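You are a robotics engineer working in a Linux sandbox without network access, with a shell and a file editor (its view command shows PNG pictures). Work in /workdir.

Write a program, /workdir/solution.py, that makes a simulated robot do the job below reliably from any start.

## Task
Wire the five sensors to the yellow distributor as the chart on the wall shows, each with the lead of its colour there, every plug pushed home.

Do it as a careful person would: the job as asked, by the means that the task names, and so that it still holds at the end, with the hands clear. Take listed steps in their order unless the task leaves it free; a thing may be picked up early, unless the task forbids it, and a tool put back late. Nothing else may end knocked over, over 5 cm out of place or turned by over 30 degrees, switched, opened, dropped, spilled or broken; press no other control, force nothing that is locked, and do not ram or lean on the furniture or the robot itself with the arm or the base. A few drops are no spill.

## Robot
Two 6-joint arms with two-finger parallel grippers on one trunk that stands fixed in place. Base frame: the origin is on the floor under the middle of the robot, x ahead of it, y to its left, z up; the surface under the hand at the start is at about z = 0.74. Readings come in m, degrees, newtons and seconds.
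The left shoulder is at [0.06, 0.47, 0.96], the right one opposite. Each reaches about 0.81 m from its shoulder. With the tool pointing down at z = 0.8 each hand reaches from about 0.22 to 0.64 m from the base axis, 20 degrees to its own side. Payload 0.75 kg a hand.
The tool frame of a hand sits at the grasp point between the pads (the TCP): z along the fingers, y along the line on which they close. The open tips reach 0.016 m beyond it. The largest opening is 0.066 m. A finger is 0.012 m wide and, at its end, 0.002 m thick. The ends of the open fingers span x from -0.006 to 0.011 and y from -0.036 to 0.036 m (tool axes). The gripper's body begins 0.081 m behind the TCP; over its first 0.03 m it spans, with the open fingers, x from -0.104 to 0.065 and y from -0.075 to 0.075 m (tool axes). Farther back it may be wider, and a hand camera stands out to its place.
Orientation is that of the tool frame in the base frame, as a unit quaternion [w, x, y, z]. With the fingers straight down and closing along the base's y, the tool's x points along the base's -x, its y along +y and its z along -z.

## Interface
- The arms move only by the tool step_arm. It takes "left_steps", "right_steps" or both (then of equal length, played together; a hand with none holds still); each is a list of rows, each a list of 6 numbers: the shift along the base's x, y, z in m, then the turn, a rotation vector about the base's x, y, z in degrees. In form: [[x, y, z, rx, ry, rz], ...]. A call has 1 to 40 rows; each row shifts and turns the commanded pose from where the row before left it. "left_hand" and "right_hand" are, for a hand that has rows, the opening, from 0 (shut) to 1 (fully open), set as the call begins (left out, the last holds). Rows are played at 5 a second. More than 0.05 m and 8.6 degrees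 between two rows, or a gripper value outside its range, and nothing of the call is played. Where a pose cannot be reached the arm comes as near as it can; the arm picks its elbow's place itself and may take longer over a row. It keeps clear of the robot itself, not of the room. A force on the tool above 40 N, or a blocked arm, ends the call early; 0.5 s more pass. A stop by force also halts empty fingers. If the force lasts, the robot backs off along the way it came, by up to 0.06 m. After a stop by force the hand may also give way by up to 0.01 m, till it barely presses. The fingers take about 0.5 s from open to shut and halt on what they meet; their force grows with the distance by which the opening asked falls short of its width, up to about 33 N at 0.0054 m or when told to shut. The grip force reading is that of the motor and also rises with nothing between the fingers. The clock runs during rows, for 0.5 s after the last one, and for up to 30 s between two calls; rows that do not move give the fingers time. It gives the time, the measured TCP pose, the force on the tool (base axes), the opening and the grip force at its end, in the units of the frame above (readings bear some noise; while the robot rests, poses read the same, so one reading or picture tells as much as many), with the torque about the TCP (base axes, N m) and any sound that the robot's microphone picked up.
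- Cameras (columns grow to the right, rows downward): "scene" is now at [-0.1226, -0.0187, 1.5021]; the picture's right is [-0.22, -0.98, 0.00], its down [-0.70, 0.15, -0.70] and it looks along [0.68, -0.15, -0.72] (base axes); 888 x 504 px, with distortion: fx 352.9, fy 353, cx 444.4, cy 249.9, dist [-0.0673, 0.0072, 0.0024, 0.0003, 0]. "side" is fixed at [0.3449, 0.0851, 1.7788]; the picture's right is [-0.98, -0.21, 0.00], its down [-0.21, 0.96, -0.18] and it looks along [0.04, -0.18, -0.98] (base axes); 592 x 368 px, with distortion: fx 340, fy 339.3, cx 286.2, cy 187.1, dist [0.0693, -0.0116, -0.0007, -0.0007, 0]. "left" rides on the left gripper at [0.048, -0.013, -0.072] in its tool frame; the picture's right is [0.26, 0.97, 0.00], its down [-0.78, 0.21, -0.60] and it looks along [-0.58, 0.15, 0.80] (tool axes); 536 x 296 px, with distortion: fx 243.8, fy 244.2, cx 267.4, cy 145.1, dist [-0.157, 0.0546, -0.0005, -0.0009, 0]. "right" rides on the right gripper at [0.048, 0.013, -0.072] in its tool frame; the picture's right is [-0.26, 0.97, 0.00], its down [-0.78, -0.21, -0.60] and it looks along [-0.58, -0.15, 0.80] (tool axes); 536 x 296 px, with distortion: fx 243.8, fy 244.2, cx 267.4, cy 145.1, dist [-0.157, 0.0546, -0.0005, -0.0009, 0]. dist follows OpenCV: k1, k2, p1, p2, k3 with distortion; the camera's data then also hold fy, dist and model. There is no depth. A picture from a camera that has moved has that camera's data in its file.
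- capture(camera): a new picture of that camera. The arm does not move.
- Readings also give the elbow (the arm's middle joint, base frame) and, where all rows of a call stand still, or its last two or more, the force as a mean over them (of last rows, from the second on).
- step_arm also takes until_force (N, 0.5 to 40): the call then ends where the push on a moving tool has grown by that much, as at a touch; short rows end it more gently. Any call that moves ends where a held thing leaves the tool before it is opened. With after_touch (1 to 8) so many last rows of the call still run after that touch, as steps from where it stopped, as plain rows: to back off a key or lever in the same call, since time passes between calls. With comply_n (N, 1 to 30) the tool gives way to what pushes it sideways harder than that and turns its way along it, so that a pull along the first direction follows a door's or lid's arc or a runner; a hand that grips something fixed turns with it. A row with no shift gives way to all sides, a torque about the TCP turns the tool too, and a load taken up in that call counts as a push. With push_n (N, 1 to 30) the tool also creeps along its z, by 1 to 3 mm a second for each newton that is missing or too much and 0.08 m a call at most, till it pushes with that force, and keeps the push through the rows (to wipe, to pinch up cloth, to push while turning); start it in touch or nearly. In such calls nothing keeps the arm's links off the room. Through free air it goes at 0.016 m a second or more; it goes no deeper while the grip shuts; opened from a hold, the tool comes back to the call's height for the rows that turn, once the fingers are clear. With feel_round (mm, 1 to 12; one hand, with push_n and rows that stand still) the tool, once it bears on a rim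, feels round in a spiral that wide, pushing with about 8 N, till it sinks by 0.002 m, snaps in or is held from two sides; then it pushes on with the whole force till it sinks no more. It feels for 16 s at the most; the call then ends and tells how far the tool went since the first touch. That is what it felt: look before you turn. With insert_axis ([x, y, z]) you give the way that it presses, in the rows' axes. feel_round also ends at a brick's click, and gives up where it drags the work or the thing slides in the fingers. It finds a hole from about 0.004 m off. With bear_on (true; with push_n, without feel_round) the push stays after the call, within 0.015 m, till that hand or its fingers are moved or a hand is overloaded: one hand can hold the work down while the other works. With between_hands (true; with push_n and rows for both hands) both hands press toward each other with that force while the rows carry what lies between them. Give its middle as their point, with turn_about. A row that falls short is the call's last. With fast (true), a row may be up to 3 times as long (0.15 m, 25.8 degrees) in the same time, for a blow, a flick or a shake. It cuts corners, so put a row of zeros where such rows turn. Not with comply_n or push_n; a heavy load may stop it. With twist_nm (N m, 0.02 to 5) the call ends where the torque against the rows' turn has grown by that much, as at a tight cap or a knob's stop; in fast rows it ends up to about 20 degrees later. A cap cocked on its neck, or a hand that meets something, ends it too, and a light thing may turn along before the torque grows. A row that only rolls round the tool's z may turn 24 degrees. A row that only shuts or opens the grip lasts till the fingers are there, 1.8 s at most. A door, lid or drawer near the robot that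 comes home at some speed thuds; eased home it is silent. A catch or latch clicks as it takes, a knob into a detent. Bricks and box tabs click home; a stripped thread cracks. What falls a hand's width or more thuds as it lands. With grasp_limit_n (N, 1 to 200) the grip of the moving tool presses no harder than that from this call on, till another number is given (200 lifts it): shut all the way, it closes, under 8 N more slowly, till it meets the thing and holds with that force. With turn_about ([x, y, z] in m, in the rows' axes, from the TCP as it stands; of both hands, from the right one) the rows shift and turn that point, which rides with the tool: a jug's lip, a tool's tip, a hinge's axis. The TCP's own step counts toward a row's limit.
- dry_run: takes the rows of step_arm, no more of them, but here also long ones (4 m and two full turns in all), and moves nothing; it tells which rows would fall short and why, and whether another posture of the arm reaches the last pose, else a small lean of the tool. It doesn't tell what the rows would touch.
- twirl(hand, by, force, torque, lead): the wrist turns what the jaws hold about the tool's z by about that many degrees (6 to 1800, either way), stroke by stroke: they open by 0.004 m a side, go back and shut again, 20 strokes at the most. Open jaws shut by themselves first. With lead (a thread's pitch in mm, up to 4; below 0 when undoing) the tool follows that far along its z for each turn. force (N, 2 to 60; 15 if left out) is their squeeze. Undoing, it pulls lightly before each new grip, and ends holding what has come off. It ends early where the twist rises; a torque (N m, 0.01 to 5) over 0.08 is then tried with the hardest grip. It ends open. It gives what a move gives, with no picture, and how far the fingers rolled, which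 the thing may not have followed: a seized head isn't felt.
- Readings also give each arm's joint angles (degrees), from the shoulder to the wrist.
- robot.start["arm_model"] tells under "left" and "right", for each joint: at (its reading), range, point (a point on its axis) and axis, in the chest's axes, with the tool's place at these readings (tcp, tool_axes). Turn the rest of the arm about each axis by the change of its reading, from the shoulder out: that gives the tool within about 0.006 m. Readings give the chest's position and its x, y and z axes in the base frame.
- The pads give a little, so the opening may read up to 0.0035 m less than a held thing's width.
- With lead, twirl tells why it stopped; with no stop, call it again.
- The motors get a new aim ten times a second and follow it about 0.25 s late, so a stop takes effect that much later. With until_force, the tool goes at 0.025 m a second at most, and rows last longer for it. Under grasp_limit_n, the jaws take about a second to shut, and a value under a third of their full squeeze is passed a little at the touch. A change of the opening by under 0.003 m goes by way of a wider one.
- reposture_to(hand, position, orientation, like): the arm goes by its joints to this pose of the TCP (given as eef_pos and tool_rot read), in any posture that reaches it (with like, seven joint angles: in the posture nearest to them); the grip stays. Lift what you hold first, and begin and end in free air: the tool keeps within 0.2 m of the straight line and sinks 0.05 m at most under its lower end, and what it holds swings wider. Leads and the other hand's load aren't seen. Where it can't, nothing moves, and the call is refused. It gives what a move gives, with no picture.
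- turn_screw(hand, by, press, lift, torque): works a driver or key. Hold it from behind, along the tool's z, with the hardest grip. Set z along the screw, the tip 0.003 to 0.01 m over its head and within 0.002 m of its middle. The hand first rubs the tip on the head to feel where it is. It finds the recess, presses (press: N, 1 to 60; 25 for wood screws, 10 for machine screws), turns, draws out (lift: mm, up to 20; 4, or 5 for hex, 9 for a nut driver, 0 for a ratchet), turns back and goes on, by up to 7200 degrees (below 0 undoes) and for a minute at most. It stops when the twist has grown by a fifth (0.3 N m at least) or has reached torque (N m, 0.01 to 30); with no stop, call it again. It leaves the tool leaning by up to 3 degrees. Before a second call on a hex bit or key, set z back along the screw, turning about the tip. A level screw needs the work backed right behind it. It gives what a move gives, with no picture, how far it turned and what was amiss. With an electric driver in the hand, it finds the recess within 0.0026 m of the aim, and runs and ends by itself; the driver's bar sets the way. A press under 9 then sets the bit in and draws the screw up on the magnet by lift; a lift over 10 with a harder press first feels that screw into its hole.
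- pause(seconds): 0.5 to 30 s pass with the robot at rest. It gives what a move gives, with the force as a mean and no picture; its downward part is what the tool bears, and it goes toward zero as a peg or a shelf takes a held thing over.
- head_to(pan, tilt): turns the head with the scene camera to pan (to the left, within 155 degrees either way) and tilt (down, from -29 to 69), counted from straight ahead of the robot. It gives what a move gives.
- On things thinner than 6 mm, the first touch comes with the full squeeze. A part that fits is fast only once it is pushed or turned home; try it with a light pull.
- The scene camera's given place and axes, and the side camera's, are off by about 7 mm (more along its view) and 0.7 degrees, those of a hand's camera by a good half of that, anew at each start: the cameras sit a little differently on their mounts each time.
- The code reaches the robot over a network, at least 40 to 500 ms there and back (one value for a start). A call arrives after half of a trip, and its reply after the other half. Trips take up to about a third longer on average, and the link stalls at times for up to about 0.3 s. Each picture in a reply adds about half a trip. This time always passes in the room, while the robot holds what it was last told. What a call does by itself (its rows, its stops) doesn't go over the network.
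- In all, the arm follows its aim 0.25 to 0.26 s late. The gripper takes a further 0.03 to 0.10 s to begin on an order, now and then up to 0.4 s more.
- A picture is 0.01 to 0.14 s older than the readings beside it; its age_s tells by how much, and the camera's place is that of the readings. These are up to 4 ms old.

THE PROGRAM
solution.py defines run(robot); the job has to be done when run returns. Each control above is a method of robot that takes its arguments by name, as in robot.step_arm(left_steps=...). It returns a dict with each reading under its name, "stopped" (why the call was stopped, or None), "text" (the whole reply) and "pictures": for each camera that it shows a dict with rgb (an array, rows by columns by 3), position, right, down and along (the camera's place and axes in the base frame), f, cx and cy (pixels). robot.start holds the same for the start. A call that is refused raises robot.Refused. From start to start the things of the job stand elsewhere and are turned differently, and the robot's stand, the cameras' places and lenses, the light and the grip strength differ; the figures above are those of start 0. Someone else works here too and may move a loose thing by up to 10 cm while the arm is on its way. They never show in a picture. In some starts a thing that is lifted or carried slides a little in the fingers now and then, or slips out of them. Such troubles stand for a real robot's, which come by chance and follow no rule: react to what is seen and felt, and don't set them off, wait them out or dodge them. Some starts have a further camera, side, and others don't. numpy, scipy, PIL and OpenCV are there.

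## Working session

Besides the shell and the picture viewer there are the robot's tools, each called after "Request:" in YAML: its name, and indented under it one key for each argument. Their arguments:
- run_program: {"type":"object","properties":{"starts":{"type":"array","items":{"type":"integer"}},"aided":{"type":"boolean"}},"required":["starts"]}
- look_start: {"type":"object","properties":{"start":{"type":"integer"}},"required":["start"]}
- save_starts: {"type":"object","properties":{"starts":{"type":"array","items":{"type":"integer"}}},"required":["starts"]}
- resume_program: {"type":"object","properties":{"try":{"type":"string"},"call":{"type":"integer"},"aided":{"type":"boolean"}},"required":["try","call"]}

Start 0 reads:
clock: 0.0
left_eef_pos: [0.3412, 0.091, 0.9887]
left_tool_rot: [-0.007, 0.003, 1.0, 0.009]
left_contact_force: [0.1, 0.9, -0.3]
left_wrist_torque: [-0.03, -0.02, 0.01]
left_width: 0.066
left_gripper_force: 0.1
left_joint angles: [53.4, 24.2, 0.0, 69.7, 0.0, 87.5, 53.1]
left_elbow: [0.164, 0.3287, 1.2087]
right_eef_pos: [0.3274, -0.1326, 1.0355]
right_tool_rot: [-0.007, -0.003, 1.0, -0.009]
right_contact_force: [0.1, 0.0, -0.7]
right_wrist_torque: [0.04, -0.01, 0.0]
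right_width: 0.066
right_gripper_force: 0.2
right_joint angles: [51.6, 15.0, 0.0, 74.9, 0.0, 91.5, 51.3]
right_elbow: [0.1464, -0.3636, 1.233]
chest position: [-0.0, -0.0, 0.9599]
chest axes: [[1.0, 0.0, 0.0], [0.0, 1.0, 0.0], [0.0, 0.0, 1.0]]
head pan, tilt: [-12.5, 45.7]
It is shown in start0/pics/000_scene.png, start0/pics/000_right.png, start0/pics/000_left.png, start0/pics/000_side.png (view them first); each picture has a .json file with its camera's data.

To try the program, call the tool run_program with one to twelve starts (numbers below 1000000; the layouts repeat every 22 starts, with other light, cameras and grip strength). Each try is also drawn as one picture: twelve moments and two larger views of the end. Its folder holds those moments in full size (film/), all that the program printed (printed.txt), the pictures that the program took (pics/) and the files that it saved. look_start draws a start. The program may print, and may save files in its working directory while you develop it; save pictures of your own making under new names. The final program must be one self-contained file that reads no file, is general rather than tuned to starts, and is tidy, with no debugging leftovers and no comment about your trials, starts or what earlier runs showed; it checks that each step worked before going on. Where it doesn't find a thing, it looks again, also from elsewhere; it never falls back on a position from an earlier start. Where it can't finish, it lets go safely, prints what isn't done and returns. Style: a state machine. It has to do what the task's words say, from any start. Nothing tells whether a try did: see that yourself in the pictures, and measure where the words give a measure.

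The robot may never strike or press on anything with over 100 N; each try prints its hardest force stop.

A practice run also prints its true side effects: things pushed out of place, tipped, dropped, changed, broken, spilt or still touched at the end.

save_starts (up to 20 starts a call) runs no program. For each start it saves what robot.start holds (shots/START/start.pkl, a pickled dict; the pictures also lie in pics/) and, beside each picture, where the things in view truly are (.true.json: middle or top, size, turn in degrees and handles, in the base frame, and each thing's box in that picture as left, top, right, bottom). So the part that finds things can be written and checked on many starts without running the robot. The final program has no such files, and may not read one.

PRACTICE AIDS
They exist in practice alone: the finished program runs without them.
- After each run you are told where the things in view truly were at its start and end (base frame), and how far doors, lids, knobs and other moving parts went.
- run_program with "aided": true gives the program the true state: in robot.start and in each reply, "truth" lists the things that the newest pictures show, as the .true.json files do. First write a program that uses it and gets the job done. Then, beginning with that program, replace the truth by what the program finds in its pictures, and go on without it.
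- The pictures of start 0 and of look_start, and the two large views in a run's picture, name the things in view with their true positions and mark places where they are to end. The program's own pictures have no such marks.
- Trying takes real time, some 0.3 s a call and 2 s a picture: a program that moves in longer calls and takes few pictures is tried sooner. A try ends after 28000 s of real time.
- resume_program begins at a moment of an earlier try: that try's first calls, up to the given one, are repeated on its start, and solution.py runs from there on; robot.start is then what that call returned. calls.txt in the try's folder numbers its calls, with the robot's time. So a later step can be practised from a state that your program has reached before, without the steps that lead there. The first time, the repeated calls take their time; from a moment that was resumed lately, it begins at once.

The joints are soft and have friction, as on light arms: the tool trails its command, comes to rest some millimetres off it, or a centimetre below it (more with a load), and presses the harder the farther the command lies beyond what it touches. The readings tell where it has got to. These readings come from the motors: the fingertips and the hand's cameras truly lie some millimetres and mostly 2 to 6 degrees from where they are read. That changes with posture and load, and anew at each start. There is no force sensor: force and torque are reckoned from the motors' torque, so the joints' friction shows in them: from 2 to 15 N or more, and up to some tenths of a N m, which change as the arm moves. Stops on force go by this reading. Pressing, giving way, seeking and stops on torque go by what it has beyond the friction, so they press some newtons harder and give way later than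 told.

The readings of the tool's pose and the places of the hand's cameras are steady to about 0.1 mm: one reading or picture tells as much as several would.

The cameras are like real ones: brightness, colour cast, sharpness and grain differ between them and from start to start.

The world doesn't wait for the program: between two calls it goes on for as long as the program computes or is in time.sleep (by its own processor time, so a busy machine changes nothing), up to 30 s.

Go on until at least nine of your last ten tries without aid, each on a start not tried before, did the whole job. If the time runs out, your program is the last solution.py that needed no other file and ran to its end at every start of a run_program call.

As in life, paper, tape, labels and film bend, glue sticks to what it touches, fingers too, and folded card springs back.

```bash
cd /workdir; ls -laR . | head -60; for f in start0/pics/*.json; do echo $f; cat $f; echo; done; nproc; free -g; python3 -V; pip list 2>/dev/null
```

```text
.:
total 16
drwxr-xr-x  4 agent agent 4096 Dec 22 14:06 .
drwxr-xr-x 22 root  root  4096 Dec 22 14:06 ..
drwxr-xr-x  2 agent agent 4096 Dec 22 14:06 pics
drwxr-xr-x  3 agent agent 4096 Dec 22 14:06 start0

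./pics:
total 8
drwxr-xr-x 2 agent agent 4096 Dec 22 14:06 .
drwxr-xr-x 4 agent agent 4096 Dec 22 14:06 ..

./start0:
total 12
drwxr-xr-x 3 agent agent 4096 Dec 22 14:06 .
drwxr-xr-x 4 agent agent 4096 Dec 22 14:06 ..
drwxr-xr-x 2 agent agent 4096 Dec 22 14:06 pics

./start0/pics:
total 1260
drwxr-xr-x 2 agent agent   4096 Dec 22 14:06 .
drwxr-xr-x 3 agent agent   4096 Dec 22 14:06 ..
-rw-r--r-- 1 agent agent    276 Jan  1  1970 000_left.json
-rw-r--r-- 1 agent agent 217134 Jan  1  1970 000_left.png
-rw-r--r-- 1 agent agent    279 Jan  1  1970 000_right.json
-rw-r--r-- 1 agent agent 222758 Jan  1  1970 000_right.png
-rw-r--r-- 1 agent agent    278 Jan  1  1970 000_scene.json
-rw-r--r-- 1 agent agent 544851 Jan  1  1970 000_scene.png
-rw-r--r-- 1 agent agent    276 Jan  1  1970 000_side.json
-rw-r--r-- 1 agent agent 266747 Jan  1  1970 000_side.png
start0/pics/000_left.json
{"position": [0.2932, 0.0767, 1.0611], "right": [-0.2528, 0.9673, 0.0219], "down": [0.7842, 0.1915, 0.5902], "along": [0.5667, 0.1664, -0.807], "f": 243.8, "cx": 267.4, "cy": 145.1, "fy": 244.2, "dist": [-0.157, 0.0546, -0.0005, -0.0009, 0], "model": "radial", "age_s": 0.035}
start0/pics/000_right.json
{"position": [0.2792, -0.1183, 1.1083], "right": [0.2494, 0.9682, -0.021], "down": [0.7848, -0.1893, 0.5902], "along": [0.5675, -0.1637, -0.8069], "f": 243.8, "cx": 267.4, "cy": 145.1, "fy": 244.2, "dist": [-0.157, 0.0546, -0.0005, -0.0009, 0], "model": "radial", "age_s": 0.029}
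start0/pics/000_scene.json
{"position": [-0.1226, -0.0187, 1.5021], "right": [-0.216, -0.9764, 0.0], "down": [-0.6989, 0.1546, -0.6983], "along": [0.6818, -0.1509, -0.7158], "f": 352.9, "cx": 444.4, "cy": 249.9, "fy": 353.0, "dist": [-0.0673, 0.0072, 0.0024, 0.0003, 0], "model": "radial", "age_s": 0.045}
start0/pics/000_side.json
{"position": [0.3449, 0.0851, 1.7788], "right": [-0.9773, -0.2117, 0.0], "down": [-0.2081, 0.9606, -0.1842], "along": [0.039, -0.18, -0.9829], "f": 340.0, "cx": 286.2, "cy": 187.1, "fy": 339.3, "dist": [0.0693, -0.0116, -0.0007, -0.0007, 0], "model": "radial", "age_s": 0.081}
2
               total        used        free      shared  buff/cache   available
Mem:               3           0           3           0           0           3
Swap:              0           0           0
Python 3.13.15
```

View /workdir/start0/pics/000_scene.png

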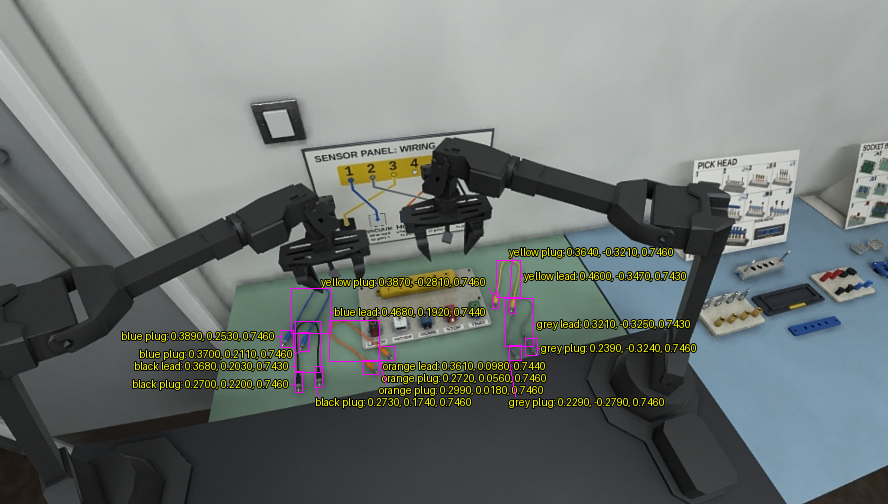

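View /workdir/start0/pics/000_right.png

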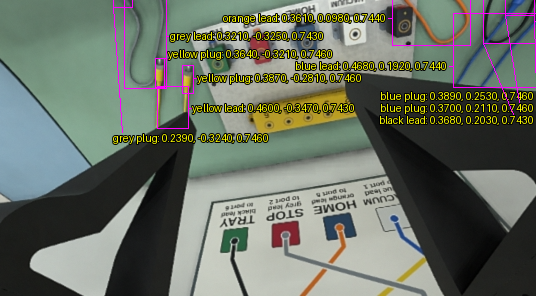

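View /workdir/start0/pics/000_left.png

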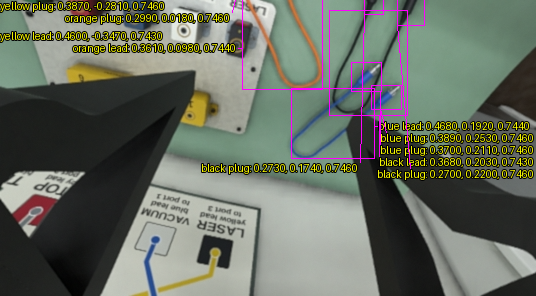

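View /workdir/start0/pics/000_side.png

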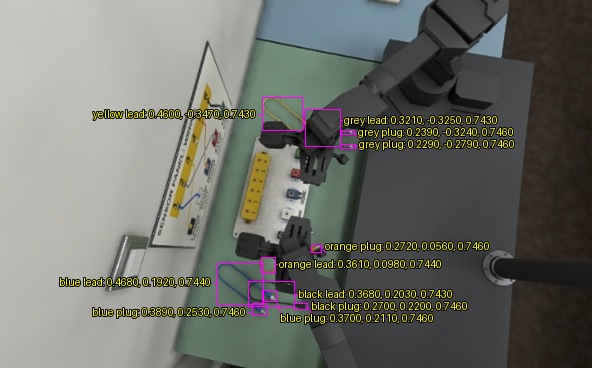

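Request:
save_starts:
  starts: [0,1,2,3,4,5,6,7,8,9,10]

```text
shots/0: start.pkl, pics/000_scene.true.json, pics/000_right.true.json, pics/000_left.true.json, pics/000_side.true.json
shots/1: start.pkl, pics/000_scene.true.json, pics/000_right.true.json, pics/000_left.true.json, pics/000_side.true.json
shots/2: start.pkl, pics/000_scene.true.json, pics/000_right.true.json, pics/000_left.true.json, pics/000_side.true.json
shots/3: start.pkl, pics/000_scene.true.json, pics/000_right.true.json, pics/000_left.true.json, pics/000_side.true.json
shots/4: start.pkl, pics/000_scene.true.json, pics/000_right.true.json, pics/000_left.true.json, pics/000_side.true.json
shots/5: start.pkl, pics/000_scene.true.json, pics/000_right.true.json, pics/000_left.true.json, pics/000_side.true.json
shots/6: start.pkl, pics/000_scene.true.json, pics/000_right.true.json, pics/000_left.true.json, pics/000_side.true.json
shots/7: start.pkl, pics/000_scene.true.json, pics/000_right.true.json, pics/000_left.true.json, pics/000_side.true.json
shots/8: start.pkl, pics/000_scene.true.json, pics/000_right.true.json, pics/000_left.true.json, pics/000_side.true.json
shots/9: start.pkl, pics/000_scene.true.json, pics/000_right.true.json, pics/000_left.true.json, pics/000_side.true.json
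shots/10: start.pkl, pics/000_scene.true.json, pics/000_right.true.json, pics/000_left.true.json, pics/000_side.true.json
```

```bash
cd /workdir; python3 -c "
import numpy, scipy, cv2, PIL; print(numpy.__version__, scipy.__version__, cv2.__version__, PIL.__version__)"; ls shots shots/0 shots/0/pics; cat shots/0/pics/*scene*.true.json; fc-list | head -20; which gcc g++
```

```text
2.3.5 1.16.1 4.12.0 12.3.0
shots:
0
1
10
2
3
4
5
6
7
8
9

shots/0:
pics
start.pkl

shots/0/pics:
000_left.json
000_left.png
000_left.true.json
000_right.json
000_right.png
000_right.true.json
000_scene.json
000_scene.png
000_scene.true.json
000_side.json
000_side.png
000_side.true.json
{"time_s": 0.0, "things": [{"name": "yellow lead", "centre": [0.46, -0.347, 0.743], "corners": [[0.383, -0.331, 0.746], [0.501, -0.39, 0.742], [0.521, -0.358, 0.742], [0.406, -0.291, 0.746]], "top_z": 0.746, "box": [496, 260, 520, 297]}, {"name": "yellow plug", "centre": [0.387, -0.281, 0.746], "size": [0.012, 0.012, 0.048], "yaw": -119.0, "tilt": 90, "foot_top_z": [0.74, 0.752], "box": [492, 293, 498, 308]}, {"name": "yellow plug", "centre": [0.364, -0.321, 0.746], "size": [0.012, 0.012, 0.048], "yaw": -119.0, "tilt": 90, "foot_top_z": [0.74, 0.752], "box": [509, 297, 515, 313]}, {"name": "blue lead", "centre": [0.468, 0.192, 0.744], "corners": [[0.39, 0.202, 0.747], [0.516, 0.152, 0.742], [0.532, 0.182, 0.742], [0.409, 0.244, 0.746]], "top_z": 0.747, "box": [291, 288, 330, 333]}, {"name": "blue plug", "centre": [0.389, 0.253, 0.746], "size": [0.012, 0.012, 0.048], "yaw": -115.0, "tilt": 90, "foot_top_z": [0.74, 0.752], "box": [281, 330, 293, 347]}, {"name": "blue plug", "centre": [0.37, 0.211, 0.746], "size": [0.012, 0.012, 0.048], "yaw": -114.0, "tilt": 88, "foot_top_z": [0.74, 0.753], "box": [299, 332, 309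, 351]}, {"name": "orange lead", "centre": [0.361, 0.098, 0.744], "corners": [[0.29, 0.068, 0.746], [0.316, 0.031, 0.747], [0.414, 0.119, 0.742], [0.394, 0.151, 0.742]], "top_z": 0.748, "box": [329, 320, 379, 361]}, {"name": "orange plug", "centre": [0.272, 0.056, 0.746], "size": [0.012, 0.012, 0.048], "yaw": -55.0, "tilt": 90, "foot_top_z": [0.74, 0.752], "box": [363, 360, 378, 374]}, {"name": "orange plug", "centre": [0.299, 0.018, 0.746], "size": [0.012, 0.012, 0.048], "yaw": -54.0, "tilt": 89, "foot_top_z": [0.74, 0.753], "box": [379, 346, 394, 360]}, {"name": "grey lead", "centre": [0.321, -0.325, 0.743], "corners": [[0.26, -0.319, 0.746], [0.366, -0.374, 0.742], [0.379, -0.35, 0.742], [0.251, -0.274, 0.746]], "top_z": 0.746, "box": [505, 298, 533, 346]}, {"name": "grey plug", "centre": [0.229, -0.279, 0.746], "size": [0.012, 0.012, 0.048], "yaw": -79.0, "tilt": 90, "foot_top_z": [0.74, 0.752], "box": [509, 345, 521, 360]}, {"name": "grey plug", "centre": [0.239, -0.324, 0.746], "size": [0.012, 0.012, 0.048], "yaw": -79.0, "tilt": 90, "foot_top_z": [0.74, 0.752], "box": [525, 338, 537, 355]}, {"name": "black lead", "centre": [0.368, 0.203, 0.743], "corners": [[0.291, 0.222, 0.746], [0.294, 0.176, 0.746], [0.424, 0.19, 0.742], [0.423, 0.225, 0.742]], "top_z": 0.746, "box": [295, 321, 320, 372]}, {"name": "black plug", "centre": [0.27, 0.22, 0.746], "size": [0.012, 0.012, 0.048], "yaw": -86.0, "tilt": 90, "foot_top_z": [0.74, 0.752], "box": [295, 371, 302, 392]}, {"name": "black plug", "centre": [0.273, 0.174, 0.746], "size": [0.012, 0.012, 0.048], "yaw": -86.0, "tilt": 90, "foot_top_z": [0.74, 0.752], "box": [315, 366, 322, 387]}]}bash: fc-list: command not found
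which: no gcc in (/usr/local/sbin:/usr/local/bin:/usr/sbin:/usr/bin:/sbin:/bin)
which: no g++ in (/usr/local/sbin:/usr/local/bin:/usr/sbin:/usr/bin:/sbin:/bin)
```

Request:
save_starts:
  starts: [11,12,13,14,15,16,17,18,19,20,21]

```text
shots/11: start.pkl, pics/000_scene.true.json, pics/000_right.true.json, pics/000_left.true.json, pics/000_side.true.json
shots/12: start.pkl, pics/000_scene.true.json, pics/000_right.true.json, pics/000_left.true.json, pics/000_side.true.json
shots/13: start.pkl, pics/000_scene.true.json, pics/000_right.true.json, pics/000_left.true.json, pics/000_side.true.json
shots/14: start.pkl, pics/000_scene.true.json, pics/000_right.true.json, pics/000_left.true.json, pics/000_side.true.json
shots/15: start.pkl, pics/000_scene.true.json, pics/000_right.true.json, pics/000_left.true.json, pics/000_side.true.json
shots/16: start.pkl, pics/000_scene.true.json, pics/000_right.true.json, pics/000_left.true.json, pics/000_side.true.json
shots/17: start.pkl, pics/000_scene.true.json, pics/000_right.true.json, pics/000_left.true.json, pics/000_side.true.json
shots/18: start.pkl, pics/000_scene.true.json, pics/000_right.true.json, pics/000_left.true.json, pics/000_side.true.json
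shots/19: start.pkl, pics/000_scene.true.json, pics/000_right.true.json, pics/000_left.true.json, pics/000_side.true.json
shots/20: start.pkl, pics/000_scene.true.json, pics/000_right.true.json, pics/000_left.true.json, pics/000_side.true.json
shots/21: start.pkl, pics/000_scene.true.json, pics/000_right.true.json, pics/000_left.true.json, pics/000_side.true.json
```

```bash
cd /workdir; python3 -c "
import pickle, numpy as np
d=pickle.load(open('shots/0/start.pkl','rb'))
def show(d,ind=0):
    for k,v in d.items():
        if isinstance(v,dict): print(' '*ind,k); show(v,ind+2)
        elif isinstance(v,np.ndarray) and v.size>20: print(' '*ind,k,v.shape,v.dtype)
        else: print(' '*ind,k,repr(v)[:3000])
show(d)
"
```

```text
 stopped None
 text 'clock: 0.0\nleft_eef_pos: [0.3412, 0.091, 0.9887]\nleft_tool_rot: [-0.007, 0.003, 1.0, 0.009]\nleft_contact_force: [0.1, 0.9, -0.3]\nleft_wrist_torque: [-0.03, -0.02, 0.01]\nleft_width: 0.066\nleft_gripper_force: 0.1\nleft_joint angles: [53.4, 24.2, 0.0, 69.7, 0.0, 87.5, 53.1]\nleft_elbow: [0.164, 0.3287, 1.2087]\nright_eef_pos: [0.3274, -0.1326, 1.0355]\nright_tool_rot: [-0.007, -0.003, 1.0, -0.009]\nright_contact_force: [0.1, 0.0, -0.7]\nright_wrist_torque: [0.04, -0.01, 0.0]\nright_width: 0.066\nright_gripper_force: 0.2\nright_joint angles: [51.6, 15.0, 0.0, 74.9, 0.0, 91.5, 51.3]\nright_elbow: [0.1464, -0.3636, 1.233]\nchest position: [-0.0, -0.0, 0.9599]\nchest axes: [[1.0, 0.0, 0.0], [0.0, 1.0, 0.0], [0.0, 0.0, 1.0]]\nhead pan, tilt: [-12.5, 45.7]'
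 clock 0.0
 left_eef_pos [0.3412, 0.091, 0.9887]
 left_tool_rot [-0.007, 0.003, 1.0, 0.009]
 left_contact_force [0.1, 0.9, -0.3]
 left_wrist_torque [-0.03, -0.02, 0.01]
 left_width 0.066
 left_gripper_force 0.1
 left_joint angles [53.4, 24.2, 0.0, 69.7, 0.0, 87.5, 53.1]
 left_elbow [0.164, 0.3287, 1.2087]
 right_eef_pos [0.3274, -0.1326, 1.0355]
 right_tool_rot [-0.007, -0.003, 1.0, -0.009]
 right_contact_force [0.1, 0.0, -0.7]
 right_wrist_torque [0.04, -0.01, 0.0]
 right_width 0.066
 right_gripper_force 0.2
 right_joint angles [51.6, 15.0, 0.0, 74.9, 0.0, 91.5, 51.3]
 right_elbow [0.1464, -0.3636, 1.233]
 chest position [-0.0, -0.0, 0.9599]
 chest axes [[1.0, 0.0, 0.0], [0.0, 1.0, 0.0], [0.0, 0.0, 1.0]]
 head pan, tilt [-12.5, 45.7]
 pictures
   scene
     position array([-0.1226, -0.0187,  1.5021])
     right array([-0.216 , -0.9764,  0.    ])
     down array([-0.6989,  0.1546, -0.6983])
     along array([ 0.6818, -0.1509, -0.7158])
     f 352.9
     cx 444.4
     cy 249.9
     fy 353.0
     dist array([-0.0673,  0.0072,  0.0024,  0.0003,  0.    ])
     model 'radial'
     age_s 0.045
     rgb (504, 888, 3) uint8
   right
     position array([ 0.2792, -0.1183,  1.1083])
     right array([ 0.2494,  0.9682, -0.021 ])
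     down array([ 0.7848, -0.1893,  0.5902])
     along array([ 0.5675, -0.1637, -0.8069])
     f 243.8
     cx 267.4
     cy 145.1
     fy 244.2
     dist array([-0.157 ,  0.0546, -0.0005, -0.0009,  0.    ])
     model 'radial'
     age_s 0.029
     rgb (296, 536, 3) uint8
   left
     position array([0.2932, 0.0767, 1.0611])
     right array([-0.2528,  0.9673,  0.0219])
     down array([0.7842, 0.1915, 0.5902])
     along array([ 0.5667,  0.1664, -0.807 ])
     f 243.8
     cx 267.4
     cy 145.1
     fy 244.2
     dist array([-0.157 ,  0.0546, -0.0005, -0.0009,  0.    ])
     model 'radial'
     age_s 0.035
     rgb (296, 536, 3) uint8
   side
     position array([0.3449, 0.0851, 1.7788])
     right array([-0.9773, -0.2117,  0.    ])
     down array([-0.2081,  0.9606, -0.1842])
     along array([ 0.039 , -0.18  , -0.9829])
     f 340.0
     cx 286.2
     cy 187.1
     fy 339.3
     dist array([ 0.0693, -0.0116, -0.0007, -0.0007,  0.    ])
     model 'radial'
     age_s 0.081
     rgb (368, 592, 3) uint8
 arm_model
   left
     at [53.44, 24.24, 0.0, 69.68, 0.01, 87.49, 53.11]
     range [[-175.0, 175.0], [-104.0, 70.0], [0.0, 0.0], [2.0, 178.0], [-175.0, 175.0], [-105.0, 126.0], [-175.0, 175.0]]
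     point [[0.06, 0.47, -0.0481], [0.06, 0.47, 0.0], [0.06, 0.47, 0.0], [0.1657, 0.3274, 0.2491], [0.2846, 0.1672, 0.2354], [0.344, 0.087, 0.2286], [0.3424, 0.0891, 0.1239]]
     axis [[0.0, 0.0, -1.0], [0.8032, 0.5957, 0.0], [0.0, 0.0, 0.0], [0.8032, 0.5957, 0.0], [-0.5943, 0.8014, 0.0683], [0.8032, 0.5957, -0.0002], [0.0148, -0.0195, 0.9997]]
     slides [False, False, False, False, False, False, False]
     tcp [0.3411, 0.0909, 0.0289]
     tool_axes [[-0.9999, 0.0049, 0.0141], [0.0052, 0.9998, 0.0195], [-0.014, 0.0195, -0.9997]]
   right
     at [51.63, 15.0, 0.0, 74.85, 0.0, 91.48, 51.31]
     range [[-175.0, 175.0], [-104.0, 70.0], [0.0, 0.0], [2.0, 178.0], [-175.0, 175.0], [-105.0, 126.0], [-175.0, 175.0]]
     point [[0.06, -0.47, -0.048], [0.06, -0.47, 0.0], [0.06, -0.47, 0.0], [0.1439, -0.364, 0.2744], [0.2681, -0.2072, 0.2748], [0.3301, -0.1288, 0.2751], [0.3286, -0.1307, 0.1704]]
     axis [[0.0, 0.0, 1.0], [-0.784, 0.6207, 0.0], [0.0, 0.0, 0.0], [-0.784, 0.6207, 0.0], [0.6207, 0.784, 0.0025], [-0.784, 0.6207, 0.0], [-0.0145, -0.0183, -0.9997]]
     slides [False, False, False, False, False, False, False]
     tcp [0.3273, -0.1325, 0.0754]
     tool_axes [[-0.9999, -0.0047, 0.0138], [-0.0049, 0.9998, -0.0183], [-0.0137, -0.0183, -0.9997]]
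```

```bash
cd /workdir; mkdir -p tmp; cat > montage.py <<'E'
import sys, cv2, numpy as np
def montage(paths, cols, out, scale=1.0, crop=None):
    ims=[]
    for p in paths:
        im=cv2.imread(p) if isinstance(p,str) else p
        if crop: im=im[crop[1]:crop[3],crop[0]:crop[2]]
        im=cv2.resize(im,None,fx=scale,fy=scale,interpolation=cv2.INTER_CUBIC if scale>=1 else cv2.INTER_AREA)
        if isinstance(p,str): cv2.putText(im,p[-28:],(3,14),0,0.45,(0,0,255),1)
        ims.append(im)
    h=max(i.shape[0] for i in ims); w=max(i.shape[1] for i in ims)
    rows=(len(ims)+cols-1)//cols
    M=np.zeros((rows*h,cols*w,3),np.uint8)
    for k,i in enumerate(ims):
        M[k//cols*h:k//cols*h+i.shape[0],k%cols*w:k%cols*w+i.shape[1]]=i
    cv2.imwrite(out,M)
if __name__=='__main__':
    montage(sys.argv[4:],int(sys.argv[2]),sys.argv[1],float(sys.argv[3]))
E
python3 -c "
from montage import *
montage([f'shots/{i}/pics/000_scene.png' for i in range(0,12)],3,'tmp/a.png',1.3,(200,100,680,420))
montage([f'shots/{i}/pics/000_scene.png' for i in range(12,22)],3,'tmp/b.png',1.3,(200,100,680,420))
"; ls shots/*/pics | grep -c side.png
```

```text
22
```

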